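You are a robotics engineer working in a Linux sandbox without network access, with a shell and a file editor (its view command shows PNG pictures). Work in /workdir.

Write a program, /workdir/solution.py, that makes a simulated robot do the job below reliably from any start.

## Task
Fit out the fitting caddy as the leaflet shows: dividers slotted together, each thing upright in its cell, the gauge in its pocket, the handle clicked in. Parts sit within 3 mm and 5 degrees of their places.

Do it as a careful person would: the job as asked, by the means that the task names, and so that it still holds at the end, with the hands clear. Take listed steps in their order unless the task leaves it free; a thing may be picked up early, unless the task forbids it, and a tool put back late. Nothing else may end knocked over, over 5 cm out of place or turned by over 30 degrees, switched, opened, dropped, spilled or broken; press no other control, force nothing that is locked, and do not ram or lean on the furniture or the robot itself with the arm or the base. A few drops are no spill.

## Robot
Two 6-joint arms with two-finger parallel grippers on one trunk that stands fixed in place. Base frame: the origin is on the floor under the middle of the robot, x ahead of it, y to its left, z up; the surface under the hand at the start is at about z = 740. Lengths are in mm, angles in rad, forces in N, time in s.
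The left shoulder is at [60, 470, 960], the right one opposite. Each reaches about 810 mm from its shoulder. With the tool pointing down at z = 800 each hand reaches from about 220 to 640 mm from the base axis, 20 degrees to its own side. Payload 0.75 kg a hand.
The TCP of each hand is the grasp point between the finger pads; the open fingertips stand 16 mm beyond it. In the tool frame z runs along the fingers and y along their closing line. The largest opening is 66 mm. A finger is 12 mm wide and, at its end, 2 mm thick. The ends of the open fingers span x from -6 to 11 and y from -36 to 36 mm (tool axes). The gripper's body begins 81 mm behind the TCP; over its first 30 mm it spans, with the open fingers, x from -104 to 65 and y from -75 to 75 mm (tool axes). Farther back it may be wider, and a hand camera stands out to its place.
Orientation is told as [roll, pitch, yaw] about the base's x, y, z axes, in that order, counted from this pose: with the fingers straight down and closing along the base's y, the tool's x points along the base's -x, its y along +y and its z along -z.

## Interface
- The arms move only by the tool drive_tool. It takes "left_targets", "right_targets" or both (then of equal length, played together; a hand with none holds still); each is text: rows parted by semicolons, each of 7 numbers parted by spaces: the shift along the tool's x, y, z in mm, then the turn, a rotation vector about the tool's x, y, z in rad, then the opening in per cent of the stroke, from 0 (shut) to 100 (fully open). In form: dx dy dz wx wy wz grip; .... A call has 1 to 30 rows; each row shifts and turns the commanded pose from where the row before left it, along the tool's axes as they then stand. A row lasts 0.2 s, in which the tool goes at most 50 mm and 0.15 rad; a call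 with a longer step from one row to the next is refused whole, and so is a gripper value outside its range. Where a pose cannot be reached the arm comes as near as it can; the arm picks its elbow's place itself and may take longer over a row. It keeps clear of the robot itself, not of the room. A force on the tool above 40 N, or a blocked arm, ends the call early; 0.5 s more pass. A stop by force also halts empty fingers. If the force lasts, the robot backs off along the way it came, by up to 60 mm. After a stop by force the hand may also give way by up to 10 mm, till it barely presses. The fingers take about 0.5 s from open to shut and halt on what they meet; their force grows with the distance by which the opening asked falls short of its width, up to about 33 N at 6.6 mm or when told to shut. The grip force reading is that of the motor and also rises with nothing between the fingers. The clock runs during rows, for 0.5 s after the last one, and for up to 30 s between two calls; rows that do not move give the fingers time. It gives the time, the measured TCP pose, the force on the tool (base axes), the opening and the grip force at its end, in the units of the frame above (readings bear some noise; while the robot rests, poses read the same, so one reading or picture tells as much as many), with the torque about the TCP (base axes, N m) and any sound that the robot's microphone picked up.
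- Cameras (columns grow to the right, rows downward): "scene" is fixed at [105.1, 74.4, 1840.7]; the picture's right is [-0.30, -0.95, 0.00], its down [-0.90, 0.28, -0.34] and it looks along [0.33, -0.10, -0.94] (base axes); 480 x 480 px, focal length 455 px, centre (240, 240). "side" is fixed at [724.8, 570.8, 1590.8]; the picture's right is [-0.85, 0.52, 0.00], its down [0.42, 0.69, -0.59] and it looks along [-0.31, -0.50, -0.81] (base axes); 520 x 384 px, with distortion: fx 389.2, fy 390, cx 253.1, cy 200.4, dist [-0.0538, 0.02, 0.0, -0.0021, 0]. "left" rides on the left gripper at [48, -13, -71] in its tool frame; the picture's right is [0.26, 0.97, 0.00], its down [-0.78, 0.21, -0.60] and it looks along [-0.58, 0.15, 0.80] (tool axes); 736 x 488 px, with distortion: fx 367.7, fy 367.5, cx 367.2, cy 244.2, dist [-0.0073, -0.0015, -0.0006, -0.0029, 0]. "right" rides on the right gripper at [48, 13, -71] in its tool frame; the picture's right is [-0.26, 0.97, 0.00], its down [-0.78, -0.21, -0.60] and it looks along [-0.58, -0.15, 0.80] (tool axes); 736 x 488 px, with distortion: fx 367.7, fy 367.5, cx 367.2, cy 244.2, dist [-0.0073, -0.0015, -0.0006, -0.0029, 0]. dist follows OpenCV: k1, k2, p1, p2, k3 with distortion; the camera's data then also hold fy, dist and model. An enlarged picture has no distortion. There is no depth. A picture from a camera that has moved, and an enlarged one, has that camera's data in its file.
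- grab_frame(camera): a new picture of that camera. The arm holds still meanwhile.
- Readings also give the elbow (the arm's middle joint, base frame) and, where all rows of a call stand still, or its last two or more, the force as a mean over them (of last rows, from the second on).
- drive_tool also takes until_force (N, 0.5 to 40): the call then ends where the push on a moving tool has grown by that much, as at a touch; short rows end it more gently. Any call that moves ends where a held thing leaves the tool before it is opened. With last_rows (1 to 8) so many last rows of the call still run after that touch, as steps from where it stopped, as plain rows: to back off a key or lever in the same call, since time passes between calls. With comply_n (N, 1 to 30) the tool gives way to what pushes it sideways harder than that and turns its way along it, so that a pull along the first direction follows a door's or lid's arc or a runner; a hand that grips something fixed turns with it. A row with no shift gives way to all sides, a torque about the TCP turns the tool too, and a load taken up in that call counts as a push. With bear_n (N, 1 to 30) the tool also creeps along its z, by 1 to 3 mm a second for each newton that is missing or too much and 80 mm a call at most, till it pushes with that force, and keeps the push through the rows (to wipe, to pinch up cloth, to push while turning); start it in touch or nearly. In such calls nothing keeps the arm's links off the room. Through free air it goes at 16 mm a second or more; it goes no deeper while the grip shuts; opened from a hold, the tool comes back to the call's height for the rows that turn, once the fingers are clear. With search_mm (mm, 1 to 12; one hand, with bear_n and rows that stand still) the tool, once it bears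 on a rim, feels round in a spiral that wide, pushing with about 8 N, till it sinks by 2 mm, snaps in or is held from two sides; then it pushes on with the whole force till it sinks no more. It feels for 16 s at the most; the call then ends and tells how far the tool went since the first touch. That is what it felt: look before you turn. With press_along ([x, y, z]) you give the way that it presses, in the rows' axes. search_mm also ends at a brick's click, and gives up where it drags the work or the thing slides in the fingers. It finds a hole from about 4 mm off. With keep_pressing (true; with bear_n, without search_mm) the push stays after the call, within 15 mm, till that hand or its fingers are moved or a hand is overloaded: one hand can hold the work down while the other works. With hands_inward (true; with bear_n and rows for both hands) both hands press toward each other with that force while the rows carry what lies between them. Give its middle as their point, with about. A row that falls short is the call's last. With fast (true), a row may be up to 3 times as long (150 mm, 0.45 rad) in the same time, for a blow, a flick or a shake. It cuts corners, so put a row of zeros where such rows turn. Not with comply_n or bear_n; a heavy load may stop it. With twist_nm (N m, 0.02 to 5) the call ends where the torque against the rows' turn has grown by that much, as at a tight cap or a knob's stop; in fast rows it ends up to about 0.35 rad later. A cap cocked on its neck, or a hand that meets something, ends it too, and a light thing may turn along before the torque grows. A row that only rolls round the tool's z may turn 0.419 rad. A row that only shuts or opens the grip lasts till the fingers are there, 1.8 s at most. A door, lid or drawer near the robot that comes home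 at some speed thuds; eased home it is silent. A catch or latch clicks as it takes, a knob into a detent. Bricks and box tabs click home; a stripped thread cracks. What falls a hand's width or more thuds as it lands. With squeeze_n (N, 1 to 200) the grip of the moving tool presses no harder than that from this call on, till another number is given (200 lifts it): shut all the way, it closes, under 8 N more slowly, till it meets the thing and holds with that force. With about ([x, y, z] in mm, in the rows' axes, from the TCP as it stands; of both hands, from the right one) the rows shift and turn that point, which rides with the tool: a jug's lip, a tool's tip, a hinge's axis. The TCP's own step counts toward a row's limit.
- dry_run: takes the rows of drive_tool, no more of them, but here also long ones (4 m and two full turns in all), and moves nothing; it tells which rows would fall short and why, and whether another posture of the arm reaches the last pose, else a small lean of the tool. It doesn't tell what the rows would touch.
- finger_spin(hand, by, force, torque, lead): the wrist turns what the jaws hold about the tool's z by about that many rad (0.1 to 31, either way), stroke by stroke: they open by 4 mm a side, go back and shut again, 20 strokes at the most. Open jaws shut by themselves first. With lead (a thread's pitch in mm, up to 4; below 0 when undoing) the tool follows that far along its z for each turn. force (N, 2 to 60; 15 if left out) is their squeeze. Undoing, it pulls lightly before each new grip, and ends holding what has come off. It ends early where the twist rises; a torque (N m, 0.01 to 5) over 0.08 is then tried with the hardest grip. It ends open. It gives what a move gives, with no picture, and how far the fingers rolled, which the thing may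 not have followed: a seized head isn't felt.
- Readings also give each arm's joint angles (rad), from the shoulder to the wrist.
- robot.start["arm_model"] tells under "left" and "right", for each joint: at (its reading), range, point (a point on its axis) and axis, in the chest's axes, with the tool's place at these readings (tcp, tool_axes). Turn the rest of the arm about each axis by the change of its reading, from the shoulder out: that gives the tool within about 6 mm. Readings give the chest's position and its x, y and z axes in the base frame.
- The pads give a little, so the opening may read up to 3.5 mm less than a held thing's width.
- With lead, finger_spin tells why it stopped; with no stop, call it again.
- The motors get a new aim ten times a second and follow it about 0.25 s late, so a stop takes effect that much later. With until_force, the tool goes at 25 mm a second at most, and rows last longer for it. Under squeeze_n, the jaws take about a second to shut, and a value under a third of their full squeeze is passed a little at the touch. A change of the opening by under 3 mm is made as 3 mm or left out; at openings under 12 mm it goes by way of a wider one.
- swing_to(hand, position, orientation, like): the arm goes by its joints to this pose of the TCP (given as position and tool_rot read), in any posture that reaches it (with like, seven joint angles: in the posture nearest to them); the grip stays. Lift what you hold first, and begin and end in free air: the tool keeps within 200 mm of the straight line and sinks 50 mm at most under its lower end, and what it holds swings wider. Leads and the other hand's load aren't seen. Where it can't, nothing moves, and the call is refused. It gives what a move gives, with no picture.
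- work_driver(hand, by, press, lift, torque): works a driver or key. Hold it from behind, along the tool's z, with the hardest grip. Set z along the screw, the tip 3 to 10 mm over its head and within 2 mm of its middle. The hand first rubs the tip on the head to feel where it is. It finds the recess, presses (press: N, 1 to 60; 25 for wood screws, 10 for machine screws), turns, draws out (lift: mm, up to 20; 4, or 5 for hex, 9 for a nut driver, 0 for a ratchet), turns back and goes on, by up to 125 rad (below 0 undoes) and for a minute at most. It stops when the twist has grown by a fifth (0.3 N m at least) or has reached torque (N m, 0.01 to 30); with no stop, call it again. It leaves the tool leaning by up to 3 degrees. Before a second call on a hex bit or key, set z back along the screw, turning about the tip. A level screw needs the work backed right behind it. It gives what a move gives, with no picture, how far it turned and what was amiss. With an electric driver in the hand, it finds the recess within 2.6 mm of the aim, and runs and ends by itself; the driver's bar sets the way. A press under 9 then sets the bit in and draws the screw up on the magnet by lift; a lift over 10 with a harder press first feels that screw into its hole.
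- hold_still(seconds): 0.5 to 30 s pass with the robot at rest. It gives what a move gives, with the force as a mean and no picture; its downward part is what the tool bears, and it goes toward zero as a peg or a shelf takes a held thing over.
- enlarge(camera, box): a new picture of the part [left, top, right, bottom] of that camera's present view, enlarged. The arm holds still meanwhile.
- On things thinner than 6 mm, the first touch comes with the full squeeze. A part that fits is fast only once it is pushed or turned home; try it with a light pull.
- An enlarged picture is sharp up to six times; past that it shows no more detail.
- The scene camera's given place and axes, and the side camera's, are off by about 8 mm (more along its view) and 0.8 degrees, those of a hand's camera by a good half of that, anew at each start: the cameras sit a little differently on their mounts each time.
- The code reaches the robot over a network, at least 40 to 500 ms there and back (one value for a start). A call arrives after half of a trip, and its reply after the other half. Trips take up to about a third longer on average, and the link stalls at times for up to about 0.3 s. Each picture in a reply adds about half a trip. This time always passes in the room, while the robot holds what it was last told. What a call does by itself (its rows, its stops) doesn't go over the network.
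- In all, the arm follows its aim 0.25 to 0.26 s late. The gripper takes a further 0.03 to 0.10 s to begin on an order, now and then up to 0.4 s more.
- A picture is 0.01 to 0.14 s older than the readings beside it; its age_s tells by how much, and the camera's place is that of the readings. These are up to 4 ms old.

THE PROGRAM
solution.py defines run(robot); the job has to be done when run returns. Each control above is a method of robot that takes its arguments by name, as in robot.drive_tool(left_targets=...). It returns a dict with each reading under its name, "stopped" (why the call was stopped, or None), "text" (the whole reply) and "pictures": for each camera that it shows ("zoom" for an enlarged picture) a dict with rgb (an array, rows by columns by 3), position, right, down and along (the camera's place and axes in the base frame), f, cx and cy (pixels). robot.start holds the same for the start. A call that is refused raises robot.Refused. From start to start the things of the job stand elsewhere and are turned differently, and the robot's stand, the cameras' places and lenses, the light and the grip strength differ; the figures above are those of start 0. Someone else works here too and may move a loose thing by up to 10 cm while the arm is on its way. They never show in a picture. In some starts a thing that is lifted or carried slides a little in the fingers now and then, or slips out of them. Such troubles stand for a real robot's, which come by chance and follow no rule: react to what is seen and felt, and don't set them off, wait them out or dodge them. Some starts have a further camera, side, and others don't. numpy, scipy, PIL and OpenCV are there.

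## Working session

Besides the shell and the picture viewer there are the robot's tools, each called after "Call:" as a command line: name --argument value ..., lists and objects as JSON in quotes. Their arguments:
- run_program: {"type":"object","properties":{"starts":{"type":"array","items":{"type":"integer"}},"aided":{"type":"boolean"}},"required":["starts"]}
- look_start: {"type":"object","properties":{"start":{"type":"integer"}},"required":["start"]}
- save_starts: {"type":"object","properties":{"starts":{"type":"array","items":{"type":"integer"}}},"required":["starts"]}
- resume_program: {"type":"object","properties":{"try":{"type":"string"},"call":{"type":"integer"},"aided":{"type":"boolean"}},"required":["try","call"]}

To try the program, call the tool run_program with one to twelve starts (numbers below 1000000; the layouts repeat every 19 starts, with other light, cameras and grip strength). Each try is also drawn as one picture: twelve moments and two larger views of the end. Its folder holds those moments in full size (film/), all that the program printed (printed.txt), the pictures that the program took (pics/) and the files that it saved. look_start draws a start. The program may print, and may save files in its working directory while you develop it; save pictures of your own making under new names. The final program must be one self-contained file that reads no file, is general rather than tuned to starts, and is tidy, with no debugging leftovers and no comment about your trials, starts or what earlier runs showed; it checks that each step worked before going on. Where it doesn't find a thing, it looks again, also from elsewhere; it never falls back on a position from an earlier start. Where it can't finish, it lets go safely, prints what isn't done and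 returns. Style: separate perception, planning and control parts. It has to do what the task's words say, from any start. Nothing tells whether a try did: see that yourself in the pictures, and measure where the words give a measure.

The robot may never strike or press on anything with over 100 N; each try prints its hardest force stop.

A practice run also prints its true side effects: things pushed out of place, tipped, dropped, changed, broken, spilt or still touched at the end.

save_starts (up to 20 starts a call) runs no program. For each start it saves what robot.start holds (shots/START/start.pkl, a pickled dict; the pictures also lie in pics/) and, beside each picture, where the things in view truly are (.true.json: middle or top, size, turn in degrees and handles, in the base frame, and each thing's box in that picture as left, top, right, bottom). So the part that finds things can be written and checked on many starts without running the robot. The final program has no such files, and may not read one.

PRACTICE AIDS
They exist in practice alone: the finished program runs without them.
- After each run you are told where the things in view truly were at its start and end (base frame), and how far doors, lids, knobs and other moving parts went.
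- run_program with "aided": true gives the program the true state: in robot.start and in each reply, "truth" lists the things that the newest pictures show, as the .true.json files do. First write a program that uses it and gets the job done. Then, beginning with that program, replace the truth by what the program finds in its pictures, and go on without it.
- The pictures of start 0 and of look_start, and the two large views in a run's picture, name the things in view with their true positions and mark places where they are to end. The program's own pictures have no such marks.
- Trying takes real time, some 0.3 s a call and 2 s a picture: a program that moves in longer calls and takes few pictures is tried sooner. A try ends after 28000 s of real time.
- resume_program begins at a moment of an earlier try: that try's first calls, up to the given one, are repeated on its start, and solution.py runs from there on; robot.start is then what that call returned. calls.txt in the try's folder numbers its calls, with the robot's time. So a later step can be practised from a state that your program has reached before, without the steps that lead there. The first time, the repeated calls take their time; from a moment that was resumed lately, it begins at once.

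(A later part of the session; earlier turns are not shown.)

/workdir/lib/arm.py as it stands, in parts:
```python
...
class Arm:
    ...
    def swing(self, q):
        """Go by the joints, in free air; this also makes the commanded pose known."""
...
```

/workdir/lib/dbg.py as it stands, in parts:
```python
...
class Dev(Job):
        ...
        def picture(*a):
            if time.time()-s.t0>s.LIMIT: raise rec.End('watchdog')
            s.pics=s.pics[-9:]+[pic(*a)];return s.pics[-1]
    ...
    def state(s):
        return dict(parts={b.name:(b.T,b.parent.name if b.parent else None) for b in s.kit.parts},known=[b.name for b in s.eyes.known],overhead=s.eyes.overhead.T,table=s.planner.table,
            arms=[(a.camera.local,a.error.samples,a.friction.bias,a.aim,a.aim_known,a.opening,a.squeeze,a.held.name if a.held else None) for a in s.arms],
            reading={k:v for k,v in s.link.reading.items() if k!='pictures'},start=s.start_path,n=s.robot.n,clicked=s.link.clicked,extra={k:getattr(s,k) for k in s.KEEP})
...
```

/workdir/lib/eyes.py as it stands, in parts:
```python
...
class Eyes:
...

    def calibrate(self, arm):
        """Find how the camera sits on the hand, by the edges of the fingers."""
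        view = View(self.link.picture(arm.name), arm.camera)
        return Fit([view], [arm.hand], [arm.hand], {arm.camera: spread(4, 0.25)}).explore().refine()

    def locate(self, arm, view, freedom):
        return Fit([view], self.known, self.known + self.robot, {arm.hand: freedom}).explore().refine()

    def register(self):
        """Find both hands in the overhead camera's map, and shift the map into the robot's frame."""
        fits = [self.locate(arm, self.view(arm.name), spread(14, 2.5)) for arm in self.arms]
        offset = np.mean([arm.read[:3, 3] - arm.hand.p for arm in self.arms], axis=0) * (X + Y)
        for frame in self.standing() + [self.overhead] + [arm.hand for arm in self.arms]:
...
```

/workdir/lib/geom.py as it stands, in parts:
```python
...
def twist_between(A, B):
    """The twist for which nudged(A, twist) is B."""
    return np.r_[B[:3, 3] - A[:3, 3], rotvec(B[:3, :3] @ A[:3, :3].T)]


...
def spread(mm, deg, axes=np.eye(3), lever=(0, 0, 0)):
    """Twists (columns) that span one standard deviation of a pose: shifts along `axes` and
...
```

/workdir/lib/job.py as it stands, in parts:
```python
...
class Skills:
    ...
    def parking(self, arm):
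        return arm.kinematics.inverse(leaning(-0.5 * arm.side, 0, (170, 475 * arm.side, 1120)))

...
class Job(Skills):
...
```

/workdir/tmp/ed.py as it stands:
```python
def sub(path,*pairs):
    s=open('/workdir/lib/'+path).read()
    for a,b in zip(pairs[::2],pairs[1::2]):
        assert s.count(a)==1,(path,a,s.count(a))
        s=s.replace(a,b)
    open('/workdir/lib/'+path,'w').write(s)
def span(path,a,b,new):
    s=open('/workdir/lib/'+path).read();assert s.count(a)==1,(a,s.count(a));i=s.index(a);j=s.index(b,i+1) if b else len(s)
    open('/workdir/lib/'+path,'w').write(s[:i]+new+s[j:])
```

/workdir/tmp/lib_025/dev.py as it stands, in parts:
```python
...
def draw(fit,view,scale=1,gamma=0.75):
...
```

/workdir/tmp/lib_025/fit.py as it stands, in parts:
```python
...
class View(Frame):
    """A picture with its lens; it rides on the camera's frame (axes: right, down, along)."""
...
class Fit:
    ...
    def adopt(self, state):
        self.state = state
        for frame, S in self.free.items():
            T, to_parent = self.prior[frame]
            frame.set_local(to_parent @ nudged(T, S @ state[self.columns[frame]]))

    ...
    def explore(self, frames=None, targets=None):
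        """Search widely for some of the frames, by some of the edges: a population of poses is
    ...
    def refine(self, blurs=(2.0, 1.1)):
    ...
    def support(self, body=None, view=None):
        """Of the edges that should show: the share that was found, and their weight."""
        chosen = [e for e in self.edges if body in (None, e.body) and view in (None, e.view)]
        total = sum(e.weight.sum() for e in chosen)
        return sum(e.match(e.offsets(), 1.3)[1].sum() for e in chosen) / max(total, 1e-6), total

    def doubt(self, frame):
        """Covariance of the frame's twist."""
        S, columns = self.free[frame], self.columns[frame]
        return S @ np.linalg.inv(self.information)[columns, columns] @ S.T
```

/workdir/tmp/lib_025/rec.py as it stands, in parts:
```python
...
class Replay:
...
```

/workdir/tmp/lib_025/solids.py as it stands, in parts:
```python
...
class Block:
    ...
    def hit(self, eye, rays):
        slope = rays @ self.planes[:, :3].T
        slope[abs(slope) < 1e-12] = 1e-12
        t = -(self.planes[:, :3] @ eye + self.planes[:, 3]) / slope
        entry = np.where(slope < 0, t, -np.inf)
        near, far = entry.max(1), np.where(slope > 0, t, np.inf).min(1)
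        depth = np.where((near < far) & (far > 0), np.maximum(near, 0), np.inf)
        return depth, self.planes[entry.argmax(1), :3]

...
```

View /workdir/tmp/a.png

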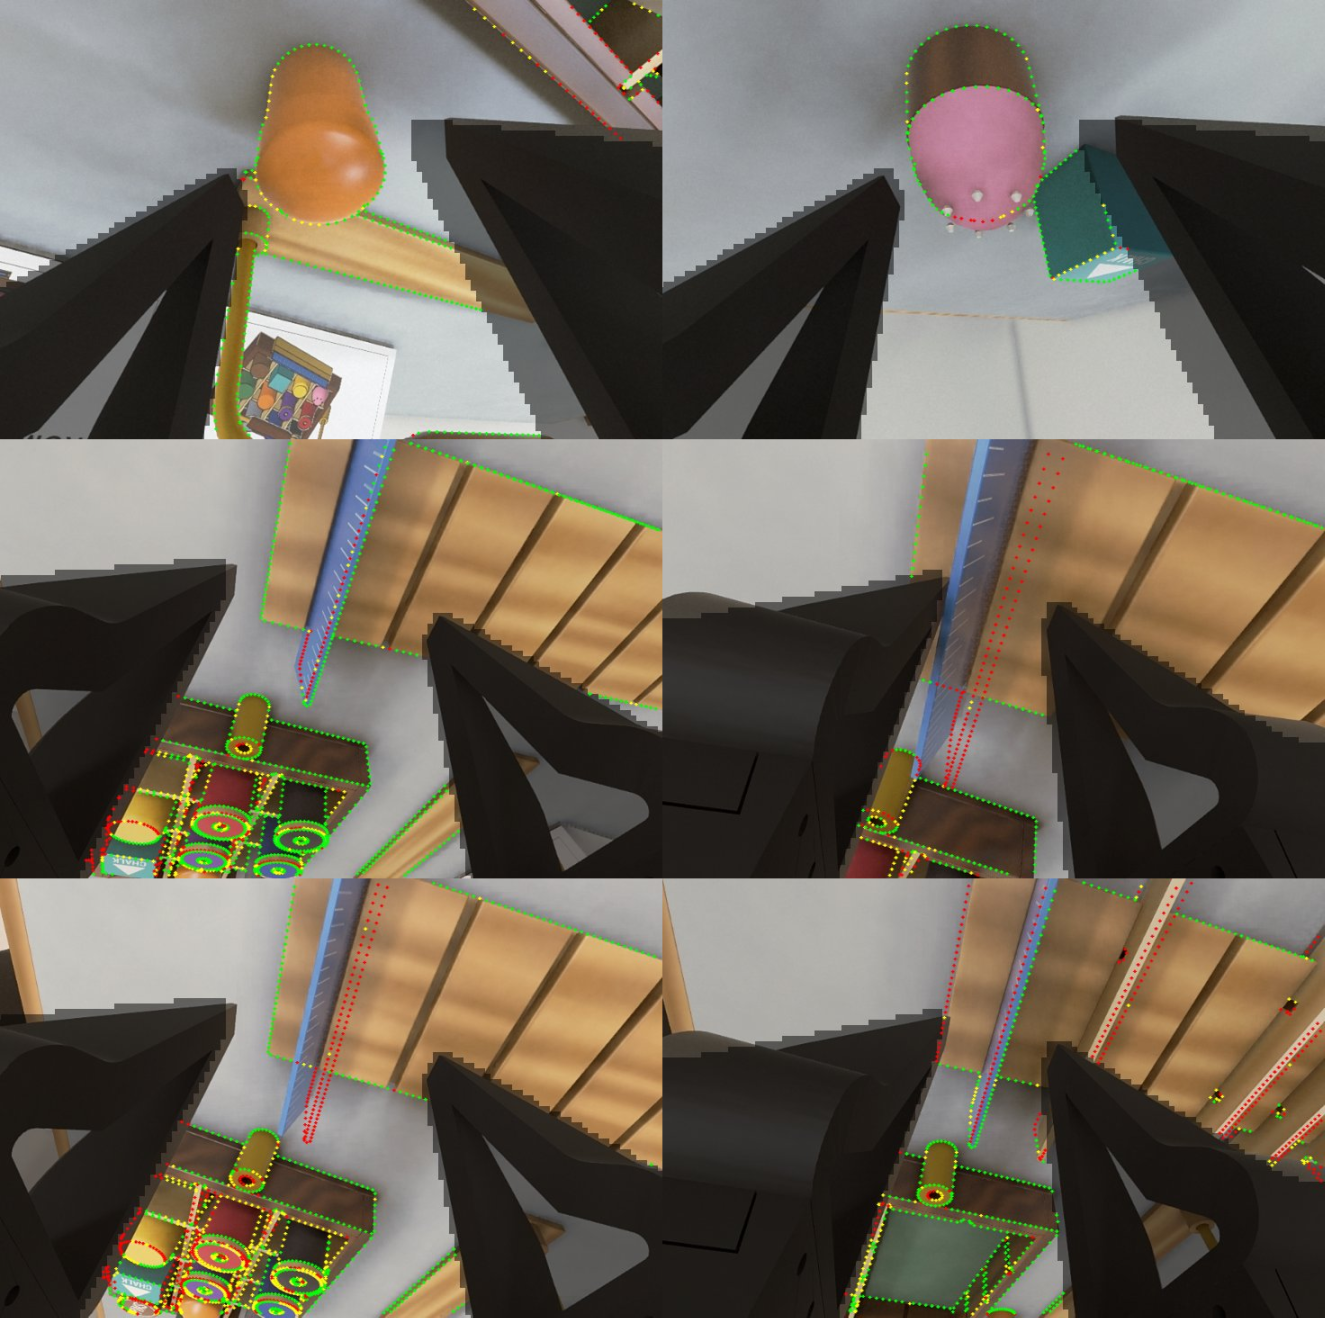

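```bash
cd /workdir; cat lib/dev.py; cat > tmp/cal.py <<'EOF'
import sys;sys.path[:0]=['/workdir/lib']
from dbg import *
ims=[]
for d in sys.argv[1:]:
    R=rec.Replay(f'/workdir/runs/{d}/rec.pkl');J=Job(R)
    for a in J.arms:
        L=a.camera.local.copy();a.swing(J.parking(a));f=J.eyes.calibrate(a)
        print(d,a.name,'gap',a.gap,'sup %.2f'%f.support()[0],(twist_between(L,a.camera.local)*S).round(1),'given',L[:3,3].round(1),'now',a.camera.local[:3,3].round(1),'sd',(np.sqrt(np.diag(f.doubt(a.camera)))*S).round(2))
        ims.append(cv2.resize(draw(f,f.views[0]),(736,488)))
cv2.imwrite('tmp/a.png',np.vstack([np.hstack(ims[i:i+2]) for i in range(0,len(ims),2)]))
EOF
python tmp/cal.py 027_start39 027_start41; ls runs; grep 'gap.*sl' runs/027_start39/printed.txt | cut -c1-130 | sed -n '28,60p'
```

```text
import sys,pickle,time,glob,json
sys.path.insert(0,'/workdir/tmp')
from find import *
from mont import mont
np.set_printoptions(precision=2,suppress=True,linewidth=200)
def rpy(r): return turn(Z*r[2])@turn(Y*r[1])@turn(X*r[0])@DOWN
def read_pose(r,h): return pose(rpy(r[h+'_tool_rot']),r[h+'_position'])
def draw(fit,view,scale=1,gamma=0.75):
    im=(255*(view.rgb[...,::-1]/255.)**gamma).astype(np.uint8)
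    im[view.hidden>0]//=2
    im=cv2.resize(im,None,fx=scale,fy=scale,interpolation=cv2.INTER_CUBIC)
    for e in fit.edges:
        if e.view is not view: continue
        m=e.match(e.offsets(),1.3)[1]/e.weight
        for u,k in zip(view.project(apply(e.body.T,e.local)),m):
            cv2.circle(im,tuple((((u+.5)*scale-.5)*16).astype(int)),int(16*(1+.2*scale)),(0,255,0) if k>.45 else (0,255,255) if k>.15 else (0,0,255),-1,cv2.LINE_AA,4)
    return im
def shape_step(fits,build,par,keys,sig=2.0,blur=1.5):
    """One Gauss-Newton step on shape parameters. build(par, body) -> solids or None."""
    n=len(keys);H=np.eye(n)/sig**2;g=np.zeros(n)
    for f in fits:
        f.refine((blur,))
        k=len(f.state);A=np.zeros((k+n,k+n));b=np.zeros(k+n);A[:k,:k]=np.eye(k);b[:k]=-f.state
        for e in f.edges:
            J=np.zeros((e.count,k+n));J[:,:k]=f.slopes(e)
            s0=build(par,e.body)
            if s0 is not None:
                eye=apply(inv(e.body.T),e.view.p)
                def pts(sol):
                    E=np.concatenate([s.segments(eye) for s in sol])
                    return e.view.project(apply(e.body.T,E[e.line,0]+(E[e.line,1]-E[e.line,0])*e.part[:,None])),len(E)
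                p0,l0=pts(s0)
                for i,key in enumerate(keys):
                    p1,l1=pts(cached(build,{**par,key:par[key]+1e-3},e.body))
                    if l1==l0: J[:,k+i]=np.clip(((p1-p0)*e.normal).sum(1)/1e-3,-40,40)
            r,w=e.match(e.offsets(),blur);w=w*f.STIFFNESS/blur**2
            A+=(J.T*w)@J;b+=(J.T*w)@r
        S=A[k:,:k]@np.linalg.inv(A[:k,:k]);H+=A[k:,k:]-S@A[:k,k:];g+=b[k:]-S@b[:k]
    d=np.linalg.solve(H,g);sd=np.sqrt(np.diag(np.linalg.inv(H)))
    for key,v in zip(keys,d): par[key]+=v
    for f in fits:
        for b in f.bodies:
            s=build(par,b)
            if s is not None: b.set_solids(s)
    return ' '.join('%s=%.2f(%.2f)'%(k,par[k],s) for k,s in zip(keys,sd))
_c={}
def cached(build,par,body):
    key=(build,tuple(par.items()),body.name)
    if key not in _c: _c[key]=build(par,body)
    return _c[key]
027_start39 left gap 65.9 sup 0.50 [ 0.3  0.7 -1.7 -0.  -0.   0.2] given [ 48.1 -13.  -71. ] now [ 48.4 -12.3 -72.6] sd [0.29 0.42 0.62 0.21 0.22 0.2 ]
027_start39 right gap 65.9 sup 0.44 [-2.2  0.3  0.5 -0.  -0.   0. ] given [ 48.2  12.9 -70.6] now [ 46.   13.2 -70.1] sd [0.39 0.43 0.78 0.21 0.23 0.21]
027_start41 left gap 66.1 sup 0.55 [ 3.  -1.4  2.   0.   0.  -0. ] given [ 48.3 -12.5 -70.9] now [ 51.3 -13.9 -68.9] sd [0.27 0.42 0.52 0.2  0.21 0.2 ]
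027_start41 right gap 66.1 sup 0.78 [ 2.8  2.9  3.6 -0.1  0.1 -0.1] given [ 48.   12.7 -70.5] now [ 50.7  15.6 -66.9] sd [0.24 0.39 0.48 0.19 0.2  0.18]
002_start1
003_start5
004_start5
005_start18
006_start18
007_start19
008_start20
008_start21
008_start22
008_start23
008_start24
008_start25
008_start26
008_start27
008_start28
009_start29
009_start30
009_start31
009_start32
009_start33
009_start34
009_start35
009_start36
009_start37
010_start31
011_start19
012_start19
013_start19
014_start19
014_start22
014_start31
015_start19
015_start22
015_start31
016_start22
017_start19
017_start22
017_start25
018_start0
019_start0
020_start0
021_start0
022_start0
023_start0
024_start0
025_start0
026_start0
027_start39
027_start41
  #54 c266 set_d140 sup 0.57/0.63 all 0.58/0.53 gap 32.6 sl [ 0.1  4.2 -0.8  4.1 -0.1 -2.7] [ 0.8 -1.1  8.3 -3.4  0.2  0. ]
  #55 c269 set_d145 sup 0.57/0.61 all 0.56/0.52 gap 32.6 sl [ 0.1  4.3 -0.9  4.2  0.  -2.7] [ 0.6 -0.3 -0.2 -0.1 -0.1 -0. ]
  #59 c289 set_d135 sup 0.61/0.57 all 0.62/0.57 gap 32.6 sl [-1.2  4.6 -1.1 -0.9 -0.2 -0.4] [-1.5  4.9 64.9  0.5  0.2 -0. ]
  #60 c296 set_d140 sup 0.55/0.63 all 0.58/0.56 gap 32.6 sl [-1.2  4.8 -1.2 -0.7 -0.1 -0.5] [ 0.1 -0.4  5.3 -0.4 -0.1 -0. ]
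  #61 c299 set_d145 sup 0.56/0.62 all 0.59/0.56 gap 32.6 sl [-1.2  4.8 -1.2 -0.6 -0.  -0.5] [ 1.3  0.4  0.  -0.1 -0.2 -0. ]
  #65 c319 set_d135 sup 0.60/0.52 all 0.59/0.59 gap 32.6 sl [-1.1  4.3  0.1  0.2  0.2 -0.2] [ 0.7  4.8 64.8 -0.5  0.   0. ]
  #66 c325 set_d140 sup 0.60/0.54 all 0.60/0.56 gap 32.6 sl [-1.1  4.3 -0.1  0.5  0.2 -0.3] [-1.6 -0.4  4.  -0.2  0.3  0. ]
  #67 c330 set_d145 sup 0.62/0.52 all 0.62/0.55 gap 32.6 sl [-1.1  4.4 -0.2  0.5  0.3 -0.3] [ 1.  -0.1 -0.  -0.  -0.1 -0. ]
  #71 c351 set_d135 sup 0.41/0.47 all 0.49/0.56 gap 32.6 sl [-0.7  3.9 -0.7 -0.  -0.1  0.3] [ 0.1  4.4 65.1  0.  -0.3  0. ]
  #72 c357 set_d140 sup 0.53/0.47 all 0.57/0.52 gap 32.6 sl [-0.7  4.4 -0.9  0.6 -0.2  0.3] [ 0.4 -1.4  6.5 -0.6 -0.  -0. ]
  #73 c361 set_d145 sup 0.53/0.51 all 0.58/0.53 gap 32.6 sl [-0.6  4.5 -0.9  0.7 -0.   0.3] [ 0.9 -0.1  0.  -0.1 -0.  -0. ]
  #79 c407 set_d135 sup 0.47/0.42 all 0.66/0.52 gap 32.9 sl [ 0.7  3.1 -0.4  2.3  0.3 -1.1] [ 2.6  0.9 67.6 -2.4  0.1  0. ]
  #80 c413 set_d140 sup 0.59/0.56 all 0.59/0.54 gap 32.9 sl [ 0.5  4.1 -0.   3.6  0.5 -1.6] [ 0.7  0.   6.3 -1.4  0.1  0. ]
  #81 c416 set_d145 sup 0.61/0.59 all 0.58/0.54 gap 32.9 sl [ 0.8  4.3 -0.8  3.9  0.3 -1.8] [-1.4 -1.2  0.  -0.3 -0.1 -0. ]
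  #82 c420 set_d145 sup 0.60/0.59 all 0.59/0.54 gap 32.9 sl [ 0.9  4.4 -0.9  4.   0.5 -1.9] [ 0.7 -0.9 -0.  -0.1  0.1  0. ]
  #86 c440 set_d135 sup 0.63/0.55 all 0.62/0.55 gap 32.6 sl [-0.8  4.3 -0.9  1.4 -0.2 -0.2] [-0.2  3.  66.2 -1.6 -0.2 -0. ]
  #87 c446 set_d140 sup 0.60/0.61 all 0.58/0.55 gap 32.6 sl [-0.9  4.5 -0.9  1.8 -0.1 -0.3] [ 0.8 -0.1  5.9 -0.4  0.1  0. ]
  #88 c453 set_d145 sup 0.59/0.61 all 0.57/0.55 gap 32.6 sl [-0.9  4.5 -1.   1.9 -0.  -0.3] [-0.4  0.5  0.   0.1  0.2 -0. ]
  #98 c527 set_d135 sup 0.47/0.49 all 0.54/0.57 gap 31.4 sl [-1.5  4.7 -2.9  2.  -0.4 -0.2] [-1.6  1.1 62.7 -2.3  0.   0. ]
  #99 c533 set_d140 sup 0.30/0.35 all 0.55/0.56 gap 31.4 sl [-1.9  4.7 -2.7  2.1 -0.4 -0.2] [ 1.1 -2.2  6.8 -0.2  0.   0. ]
  #100 c537 set_d145 sup 0.33/0.35 all 0.54/0.56 gap 31.4 sl [-1.9  4.6 -2.8  2.3 -0.2 -0.2] [ 0.2 -1.   0.5 -0.3  0.1  0. ]
  #104 c557 set_d135 sup 0.55/0.58 all 0.51/0.56 gap 36.6 sl [-0.5  4.7 -0.8  0.3 -0.   0.5] [-3.1  3.7 65.9 -0.3  0.3  0. ]
  #105 c563 set_d140 sup 0.51/0.41 all 0.56/0.54 gap 36.6 sl [-0.4  4.9 -1.  -0.3  0.   0.5] [-0.1 -0.4  3.7  0.5  0.1 -0. ]
  #106 c566 set_d145 sup 0.52/0.40 all 0.56/0.54 gap 36.6 sl [-0.3  4.8 -1.1 -0.3  0.1  0.5] [-0.2 -1.4  0.1 -0.3  0.1  0. ]
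  #126 c764 set_d135 sup 0.53/0.41 all 0.58/0.53 gap 37.0 sl [-0.9  2.8  0.2 -3.7  2.1  0.5] [-1.3  2.8 63.   3.6  2.  -0.1]
  #127 c770 set_d140 sup 0.47/0.39 all 0.54/0.55 gap 37.0 sl [-1.1  3.4  0.3 -3.9  2.4  0.5] [ 0.6  2.2  8.2  0.3  0.1 -0. ]
  #128 c774 set_d145 sup 0.49/0.49 all 0.55/0.55 gap 37.0 sl [-0.9  3.7  0.1 -4.1  2.7  0.5] [ 1.6 -0.1  0.9  0.2 -0.3  0. ]
  #129 c780 set_d145 sup 0.47/0.51 all 0.54/0.56 gap 37.0 sl [-1.1  3.7  0.2 -3.7  2.7  0.4] [ 2.3  1.7  2.3 -0.1 -0.7 -0. ]
  #130 c788 set_d145 sup 0.48/0.55 all 0.55/0.55 gap 37.0 sl [-1.2  3.9  0.2 -3.6  2.6  0.4] [ 1.5 -0.2  2.2 -0.2 -0.4 -0. ]
  #131 c793 set_d145 sup 0.49/0.53 all 0.55/0.55 gap 37.0 sl [-0.9  4.   0.  -3.6  2.6  0.4] [-0.1  0.1  0.8 -0.2 -0.1 -0. ]
  #135 c815 set_d135 sup 0.45/0.45 all 0.53/0.58 gap 37.4 sl [-0.4  4.5  0.1 -0.5 -0.  -0.3] [-3.1  2.5 62.2  0.2 -0.   0.1]
  #136 c821 set_d140 sup 0.42/0.46 all 0.52/0.57 gap 37.4 sl [-0.2  4.6 -0.4 -0.5  0.3 -0.1] [-0.5 -0.6  6.9 -0.2  0.4 -0.2]
  #137 c825 set_d145 sup 0.53/0.43 all 0.53/0.56 gap 37.4 sl [-0.3  4.7 -0.2 -0.3  0.3 -0. ] [ 0.5 -0.3  0.4 -0.1 -0.   0.1]
```

View /workdir/tmp/a.png

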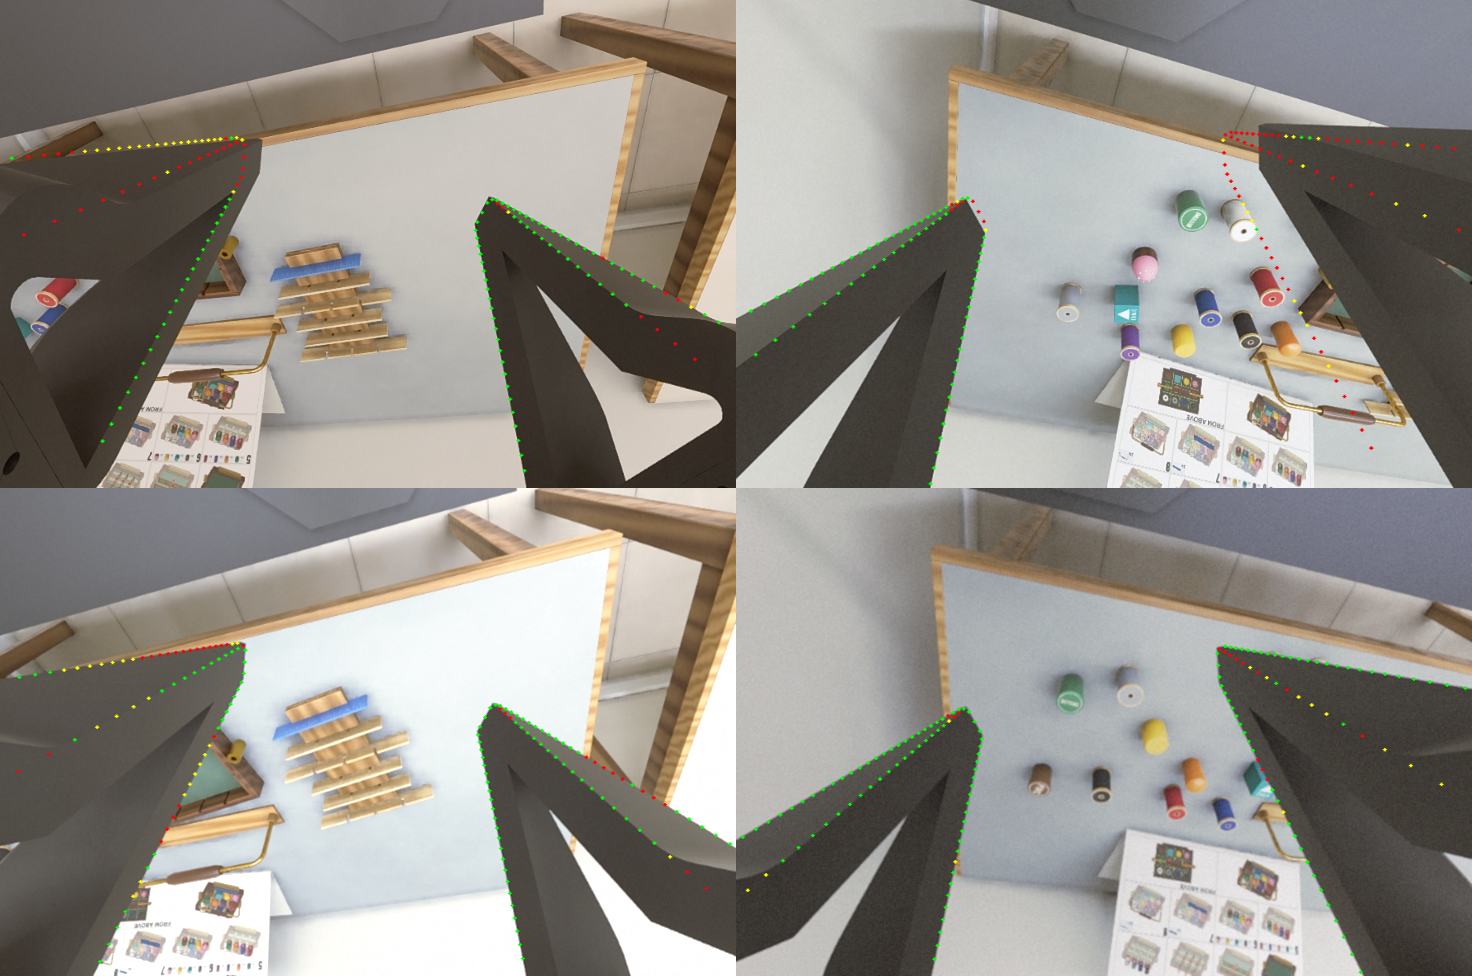

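```bash
cd /workdir; cat > tmp/e2.py <<'EOF'
import sys;sys.path.insert(0,'/workdir/tmp')
from ed import *
span('eyes.py','    def calibrate','    def locate','''    def calibrate(self, arm):
        """Find how the camera sits on the hand, by the edges of the open fingers against two backgrounds."""
        views = [self.lenses[arm.name], View(self.link.picture(arm.name), arm.camera)]
        fit = Fit(views, [arm.hand], [arm.hand], {arm.camera: spread([4, 4, 8], 0.3, arm.camera.T[:3, :3])})
        trials = []
        for depth in (0, -1, 1, -2, 2):
            fit.adopt(depth * np.eye(6)[2])
            trials.append((fit.explore().explore().refine().support()[0], fit.state))
        fit.adopt(max(trials, key=lambda trial: trial[0])[1])
        return fit.refine()

''')
EOF
python tmp/e2.py; cat > tmp/cal2.py <<'EOF'
import sys;sys.path[:0]=['/workdir/lib']
from dbg import *
class Robot(rec.Replay):
    def __init__(s,n): s.start=pickle.load(open(f'/workdir/shots/{n}/start.pkl','rb'));s.n=0
ims=[]
for n in eval(sys.argv[1]):
    R=Robot(n);J=Job(R);J.link.picture=lambda c:R.start['pictures'][c];o=str(n)
    for a in J.arms:
        L=a.camera.local.copy();t=time.process_time();f=J.eyes.calibrate(a)
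        o+='  | %s sup %.2f %s %.1fs'%(a.name,f.support()[0],f.state.round(1),time.process_time()-t)
        ims.append(cv2.resize(draw(f,f.views[0]),(368,244),interpolation=cv2.INTER_AREA))
    print(o,flush=True)
ims+=[0*ims[0]]*(-len(ims)%4)
cv2.imwrite('tmp/b.png',np.vstack([np.hstack(ims[i:i+4]) for i in range(0,len(ims),4)]))
EOF
export OMP_NUM_THREADS=1; python tmp/cal.py 027_start39 027_start41 017_start19 017_start22; python tmp/cal2.py "range(19)"
```

```text
027_start39 left gap 65.9 sup 0.00 [ 2.6 -2.2 -8.2  0.1 -0.  -0.1] given [ 48.1 -13.  -71. ] now [ 50.7 -15.2 -79.2] sd [0.38 0.52 0.77 0.24 0.26 0.22]
027_start39 right gap 65.9 sup 0.71 [-6.8 -4.4 11.5 -0.1  0.   0.2] given [ 48.2  12.9 -70.6] now [ 41.4   8.4 -59.1] sd [0.21 0.35 0.35 0.2  0.2  0.16]
027_start41 left gap 66.1 sup 0.50 [ 2.9 -1.4  1.9  0.   0.  -0.1] given [ 48.3 -12.5 -70.9] now [ 51.3 -13.9 -68.9] sd [0.24 0.43 0.44 0.2  0.21 0.19]
027_start41 right gap 66.1 sup 0.73 [ 2.8  2.8  3.5 -0.2  0.1 -0.1] given [ 48.   12.7 -70.5] now [ 50.7  15.5 -67. ] sd [0.21 0.4  0.38 0.19 0.19 0.17]
017_start19 left gap 66.0 sup 0.57 [-2.5 -0.2 -1.1  0.   0.2 -0. ] given [ 48.  -12.6 -71.2] now [ 45.5 -12.9 -72.2] sd [0.23 0.39 0.42 0.21 0.2  0.16]
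017_start19 right gap 66.0 sup 0.68 [-5.8 -0.9  6.6 -0.2  0.1  0.2] given [ 47.9  12.6 -70.7] now [ 42.1  11.7 -64.2] sd [0.21 0.35 0.37 0.2  0.2  0.15]
017_start22 left gap 66.1 sup 0.57 [ 2.  -6.3  3.3  0.1  0.   0. ] given [ 48.4 -12.6 -71. ] now [ 50.3 -18.9 -67.7] sd [0.22 0.41 0.46 0.2  0.21 0.19]
017_start22 right gap 66.1 sup 0.65 [-4.3  0.2  0.7 -0.2 -0.2  0.2] given [ 47.6  12.7 -70.5] now [ 43.3  12.9 -69.8] sd [0.23 0.37 0.38 0.19 0.2  0.15]
0  | left sup 0.59 [ 0.3 -0.1  0.9  0.3 -0.2 -1.2] 0.3s  | right sup 0.75 [ 0.   0.8  0.7 -1.5  0.3 -0.5] 0.3s
1  | left sup 0.58 [-0.4 -0.6  0.1  0.7 -0.1 -1. ] 0.3s  | right sup 0.63 [ 0.2  0.8  0.2 -0.1 -0.3 -1.7] 0.3s
2  | left sup 0.45 [ 0.2  0.4 -0.  -0.   0.4 -0.4] 0.3s  | right sup 0.54 [-0.7 -0.3 -1.1  0.   0.1  0. ] 0.3s
3  | left sup 0.42 [-0.2  0.8  1.3 -0.3  0.1  0.2] 0.3s  | right sup 0.60 [-0.2 -0.  -0.3 -0.3  0.1 -0.3] 0.3s
4  | left sup 0.68 [ 0.6 -0.8 -0.3 -0.6  0.3 -0.1] 0.3s  | right sup 0.68 [-0.5 -0.5 -0.3  0.  -0.  -0.7] 0.3s
5  | left sup 0.53 [ 0.3 -0.5  0.8  0.6  0.1 -0.5] 0.3s  | right sup 0.54 [ 0.2 -1.4  0.2  0.6 -0.1 -0.2] 0.3s
6  | left sup 0.61 [ 0.3 -0.8 -0.5  1.1  0.5  0.6] 0.3s  | right sup 0.76 [ 0.1 -0.9  0.6 -0.4 -0.3 -0.1] 0.3s
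7  | left sup 0.56 [ 0.5  0.5 -0.1  0.6 -0.2 -0.3] 0.3s  | right sup 0.62 [-0.4  0.2  0.7  0.5  0.   0.8] 0.3s
8  | left sup 0.47 [ 0.1  1.1 -0.9  0.7 -0.1  0.4] 0.3s  | right sup 0.68 [ 1.3 -0.7 -0.   0.1 -0.3 -2. ] 0.3s
9  | left sup 0.55 [-0.  -0.5 -0.5  0.6 -0.3  0. ] 0.3s  | right sup 0.57 [ 0.3  0.2 -0.2  0.8  0.  -0.4] 0.3s
10  | left sup 0.43 [-0.1 -0.3 -0.9  0.8 -0.2 -1.5] 0.3s  | right sup 0.57 [ 0.8 -0.1  0.1  0.1  0.1  0.4] 0.3s
11  | left sup 0.66 [-0.1 -0.5 -0.3 -0.   0.3 -0.5] 0.3s  | right sup 0.77 [-0.1 -0.5  0.  -0.3 -0.2  1. ] 0.3s
12  | left sup 0.52 [-0.5 -1.1  0.1  0.2 -0.1 -1. ] 0.3s  | right sup 0.60 [ 0.5  0.6 -0.7  0.5 -1.1 -0.3] 0.3s
13  | left sup 0.42 [ 0.1  0.9  0.3 -0.2  0.4 -0.6] 0.3s  | right sup 0.55 [ 0.2  0.6 -0.1 -0.3  0.4 -0.1] 0.3s
14  | left sup 0.42 [-0.2  0.2  0.1  0.2  0.  -0.8] 0.3s  | right sup 0.00 [-0.3  0.7 -1.  -0.   0.3  0.6] 0.2s
15  | left sup 0.59 [ 1.   0.  -1.2  1.1  0.4 -1.4] 0.2s  | right sup 0.66 [ 0.1 -1.5  0.2  0.4  0.2  0.5] 0.3s
16  | left sup 0.61 [ 1.1  0.4  0.3 -0.1  0.1 -0.9] 0.3s  | right sup 0.70 [ 0.2 -0.3  0.7 -0.1  0.2 -0.3] 0.2s
17  | left sup 0.54 [-1.3 -0.8 -0.7 -0.2 -0.8 -1.7] 0.3s  | right sup 0.00 [ 0.2  1.  -1.1  0.1  0.1 -0. ] 0.2s
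18  | left sup 0.59 [-0.1  1.8  1.1  0.1 -0.1 -0.7] 0.3s  | right sup 0.59 [-0.6 -0.7  0.1  0.4 -0.2 -0.7] 0.3s
```

View /workdir/tmp/a.png

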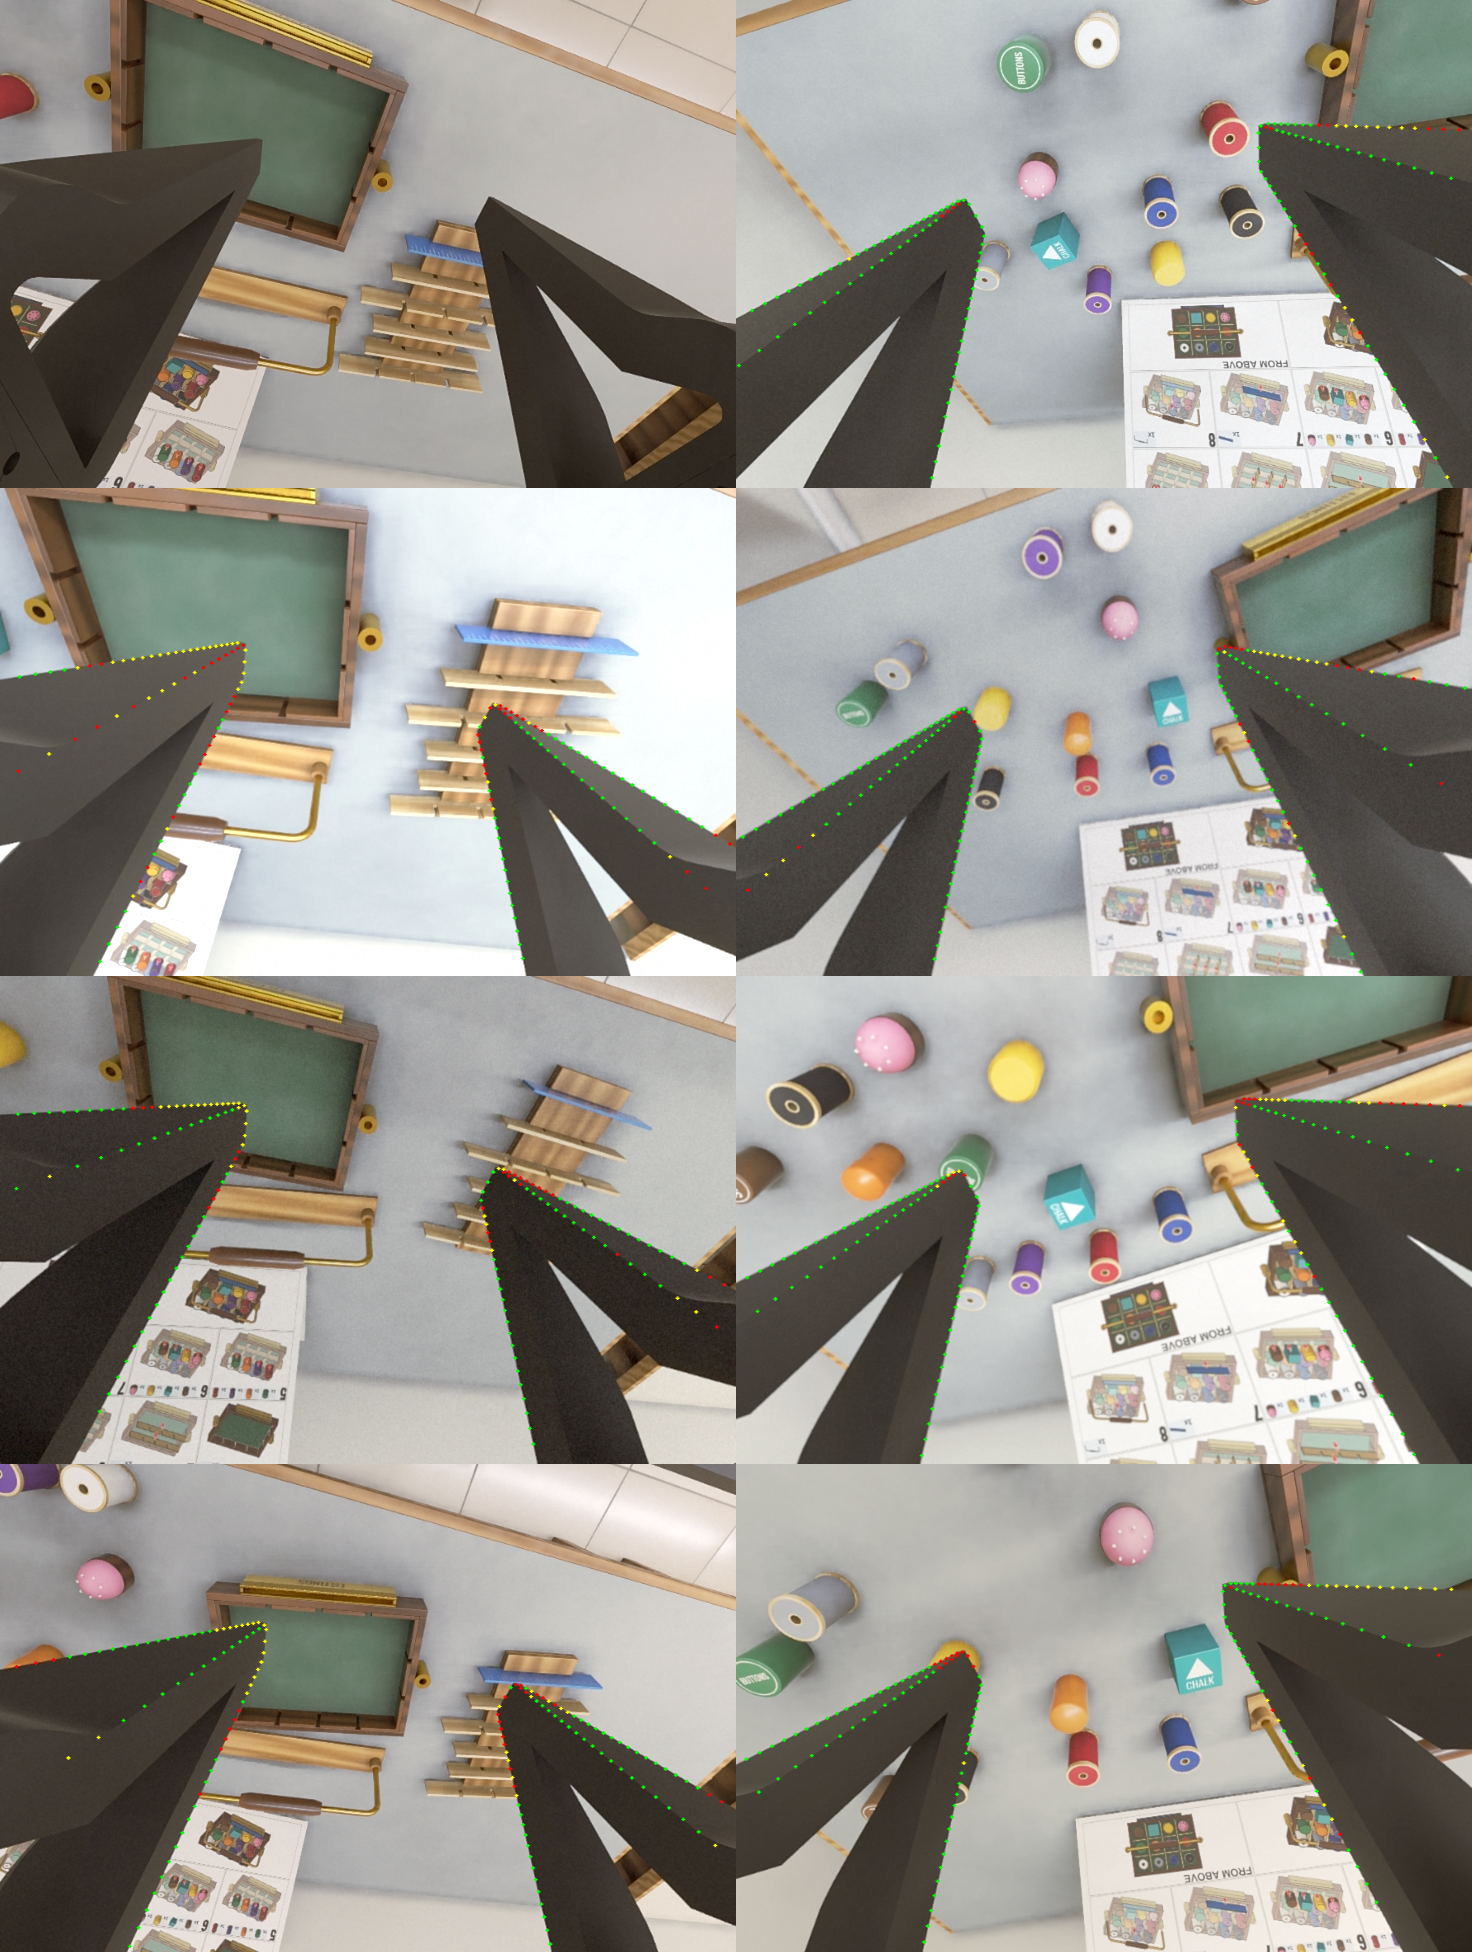

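```bash
cd /workdir; export OMP_NUM_THREADS=1; python - <<'EOF'
import sys;sys.path.insert(0,'/workdir/tmp')
from ed import *
sub('solids.py',"np.where((near < far) & (far > 0), np.maximum(near, 0), np.inf)","np.where((0 < near) & (near < far), near, np.inf)")
EOF
python tmp/cal.py 027_start39; python tmp/cal2.py "[14,17,3,13,10,2,8,18]"; grep -A14 'SLIDE RACK -65' runs/027_start39/printed.txt | cut -c1-150; grep -B1 -A3 'short divider . left' runs/027_start39/printed.txt | grep appro; sed -n '/needle case right/,/button pot/p' runs/027_start41/printed.txt | cut -c1-150
```

```text
027_start39 left gap 65.9 sup 0.57 [ 2.6 -2.1 -8.4  0.2 -0.  -0.2] given [ 48.1 -13.  -71. ] now [ 50.7 -15.1 -79.4] sd [0.28 0.44 0.46 0.2  0.21 0.17]
027_start39 right gap 65.9 sup 0.71 [-6.8 -4.4 11.5 -0.1  0.   0.2] given [ 48.2  12.9 -70.6] now [ 41.4   8.4 -59.1] sd [0.21 0.35 0.35 0.2  0.2  0.16]
14  | left sup 0.42 [-0.2  0.2  0.1  0.2  0.  -0.8] 0.3s  | right sup 0.59 [-0.3  0.7 -1.  -0.   0.3  0.6] 0.3s
17  | left sup 0.54 [-1.3 -0.8 -0.7 -0.2 -0.8 -1.7] 0.3s  | right sup 0.67 [ 0.2  1.1 -1.1  0.2  0.3 -0. ] 0.3s
3  | left sup 0.42 [-0.2  0.8  1.3 -0.3  0.1  0.2] 0.3s  | right sup 0.60 [-0.2 -0.  -0.3 -0.3  0.1 -0.3] 0.3s
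13  | left sup 0.42 [ 0.1  0.9  0.3 -0.2  0.4 -0.6] 0.3s  | right sup 0.55 [ 0.2  0.6 -0.1 -0.3  0.4 -0.1] 0.3s
10  | left sup 0.43 [-0.1 -0.3 -0.9  0.8 -0.2 -1.5] 0.3s  | right sup 0.57 [ 0.8 -0.1  0.1  0.1  0.1  0.4] 0.3s
2  | left sup 0.45 [ 0.2  0.4 -0.  -0.   0.4 -0.4] 0.3s  | right sup 0.54 [-0.7 -0.3 -1.1  0.   0.1  0. ] 0.3s
8  | left sup 0.47 [ 0.1  1.1 -0.9  0.7 -0.1  0.4] 0.3s  | right sup 0.68 [ 1.3 -0.7 -0.   0.1 -0.3 -2. ] 0.3s
18  | left sup 0.59 [-0.1  1.8  1.1  0.1 -0.1 -0.7] 0.3s  | right sup 0.59 [-0.6 -0.7  0.1  0.4 -0.2 -0.7] 0.3s
SLIDE RACK -65.0
  #10 c57 appro63 sup 0.43 all 0.49 [  1.2  -1.1 -45.8  -0.1   0.   -0.6]
  #11 c61 appro70 sup 0.52 all 0.54 [ 0.9 -0.  -0.6 -0.2  0.3 -0.3]
  #12 c66 slide112 sup 0.44 all 0.45
long divider 2 left direct cost 2.2 lean 12 x -15 cpu 22 t 110
  #13 c70 appro63 sup 0.51 all 0.54 [ -8.5   2.5 -40.9   4.5  -0.6  -0.6]
  #14 c74 appro70 sup 0.38 all 0.50 [-1.7  0.3 -0.2  0.4  0.1  0. ]
  #15 c81 slot_178 sup 0.60/0.55 all 0.62/0.64 gap 3.3 sl [ 0.6  2.4  3.2 -1.2 -0.5  1. ] [ 4.4  2.4 72.3  1.2 -3.1 -1.2]
  #16 c89 slot_190 sup 0.69/0.56 all 0.59/0.64 gap 3.3 sl [-0.3  2.5  3.6 -1.  -0.6  1. ] [ 1.3 -0.1 37.8 -0.2 -2.3  0.3]
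  #17 c92 slot_196 sup 0.69/0.63 all 0.61/0.66 gap 3.3 sl [-0.5  2.7  3.8 -1.  -0.3  0.8] [ 1.   0.4 28.7  0.  -2.4  0.1]
  #18 c95 slot_196 sup 0.72/0.58 all 0.64/0.64 gap 3.3 sl [-0.5  2.8  3.7 -0.9 -0.2  0.7] [-0.7 -0.2 18.7 -0.  -0.3 -0.1]
  #19 c99 slot_200 sup 0.63/0.60 all 0.63/0.63 gap 3.3 sl [-0.6  2.8  3.6 -0.9 -0.1  0.7] [-0.1  0.1 -0.1  0.1 -0.1 -0. ]
  #20 c103 slot_203 sup 0.47/0.57 all 0.60/0.63 [-0.2  0.2 -0.3  0.3 -0.  -0. ]
  saved at call 103
short divider 1 left direct cost 0.7 lean 0 x 0 cpu 28 t 177
  #21 c108 appro63 sup 0.38 all 0.50 [  0.9   1.5 -46.6   1.4   0.   -0.4]
  #22 c112 appro70 sup 0.62 all 0.57 [-0.6 -0.7 -3.1  0.7  0.2 -0.2]
  #23 c113 appro70 sup 0.63 all 0.57 [-0.8 -0.7 -3.   1.   0.3 -0.2]
  #31 c150 appro63 sup 0.54 all 0.55 [ -0.8 -13.7 -44.5  -9.1  -0.5  -0.6]
  #32 c157 appro70 sup 0.46 all 0.52 [ 0.7 -0.5 -4.9 -1.  -0.2 -0.6]
  #33 c161 appro70 sup 0.47 all 0.50 [ 0.3  0.2 -5.3 -0.5 -0.  -1.2]
  #41 c199 appro63 sup 0.58 all 0.67 [-10.3 -12.8 -45.7  -8.9   0.2   1.9]
  #42 c203 appro70 sup 0.55 all 0.67 [ 0.8 -1.7 -5.4 -0.7  0.1 -0.1]
  #43 c207 appro70 sup 0.56 all 0.68 [-1.2  0.6 -5.4 -0.7 -0.6  0. ]
needle case right direct cost 1.8 lean 28 x 0 cpu 103 t 967
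  #100 c523 appro63 sup 0.71 all 0.76 [-22.4  -1.1 -40.9   0.1   0.1  -0.6]
  #101 c527 appro70 sup 0.67 all 0.69 [-0.7 -0.8  0.9 -0.1 -0.1  0. ]
  #102 c534 set_d135 sup 0.43/0.50 all 0.53/0.59 gap 33.6 sl [ 0.4 -0.  -2.8 -0.6 -0.4  0.2] [-1.9 -0.5 65.4  0.6 -0.7  0. ]
  #103 c541 set_d140 sup 0.30/0.36 all 0.52/0.58 gap 33.6 sl [ 0.5 -0.1 -2.8 -0.4 -0.1  0.1] [-0.9 -0.4  3.6 -0.2  0.6  0. ]
  #104 c548 set_d145 sup 0.34/0.37 all 0.53/0.57 gap 33.6 sl [-0.1  0.2 -2.4 -1.2  0.8  0.3] [ 0.9  1.3  0.5  0.9  0.7 -0. ]
  #105 c552 set_d145 sup 0.33/0.37 all 0.52/0.57 gap 33.6 sl [-0.1  0.2 -2.4 -1.3  0.9  0.3] [ 0.6 -1.  -0.7  0.  -0.1  0. ]
  #106 c556 set_d153 sup 0.25/0.25 all 0.54/0.58 [ 1.7 -1.9  0.   0.   0.  -0. ]
needle case left direct cost 0.4 lean 12 x 0 cpu 114 t 1034
  #107 c560 appro63 sup 0.34 all 0.57 [-11.4   2.9 -40.9  -0.    0.1  -0.1]
  #108 c567 appro70 sup 0.42 all 0.59 [-1.  -0.4 -0.8  0.1  0.  -0.1]
  #109 c575 set_d135 sup 0.46/0.48 all 0.61/0.52 gap 32.5 sl [ 0.8  0.1  2.1  0.1  0.6 -0. ] [ 0.3  2.5 63.   0.   0.7 -0. ]
  #110 c582 set_d140 sup 0.41/0.35 all 0.59/0.52 gap 32.5 sl [ 1.7  0.   1.7 -0.3 -0.8  0. ] [ 0.2  1.3  5.4  0.4 -1.2  0. ]
  #111 c586 set_d145 sup 0.42/0.31 all 0.60/0.52 gap 32.5 sl [ 2.1 -0.1  1.6 -0.  -0.2 -0. ] [-1.1 -0.7 -0.7 -0.3  0.5  0. ]
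  #112 c590 set_d153 sup 0.37/0.31 all 0.59/0.52 [-0.3 -0.5  0.   0.   0.  -0. ]
  saved at call 590
button pot right direct cost 1.7 lean 21 x 0 cpu 124 t 1105
```

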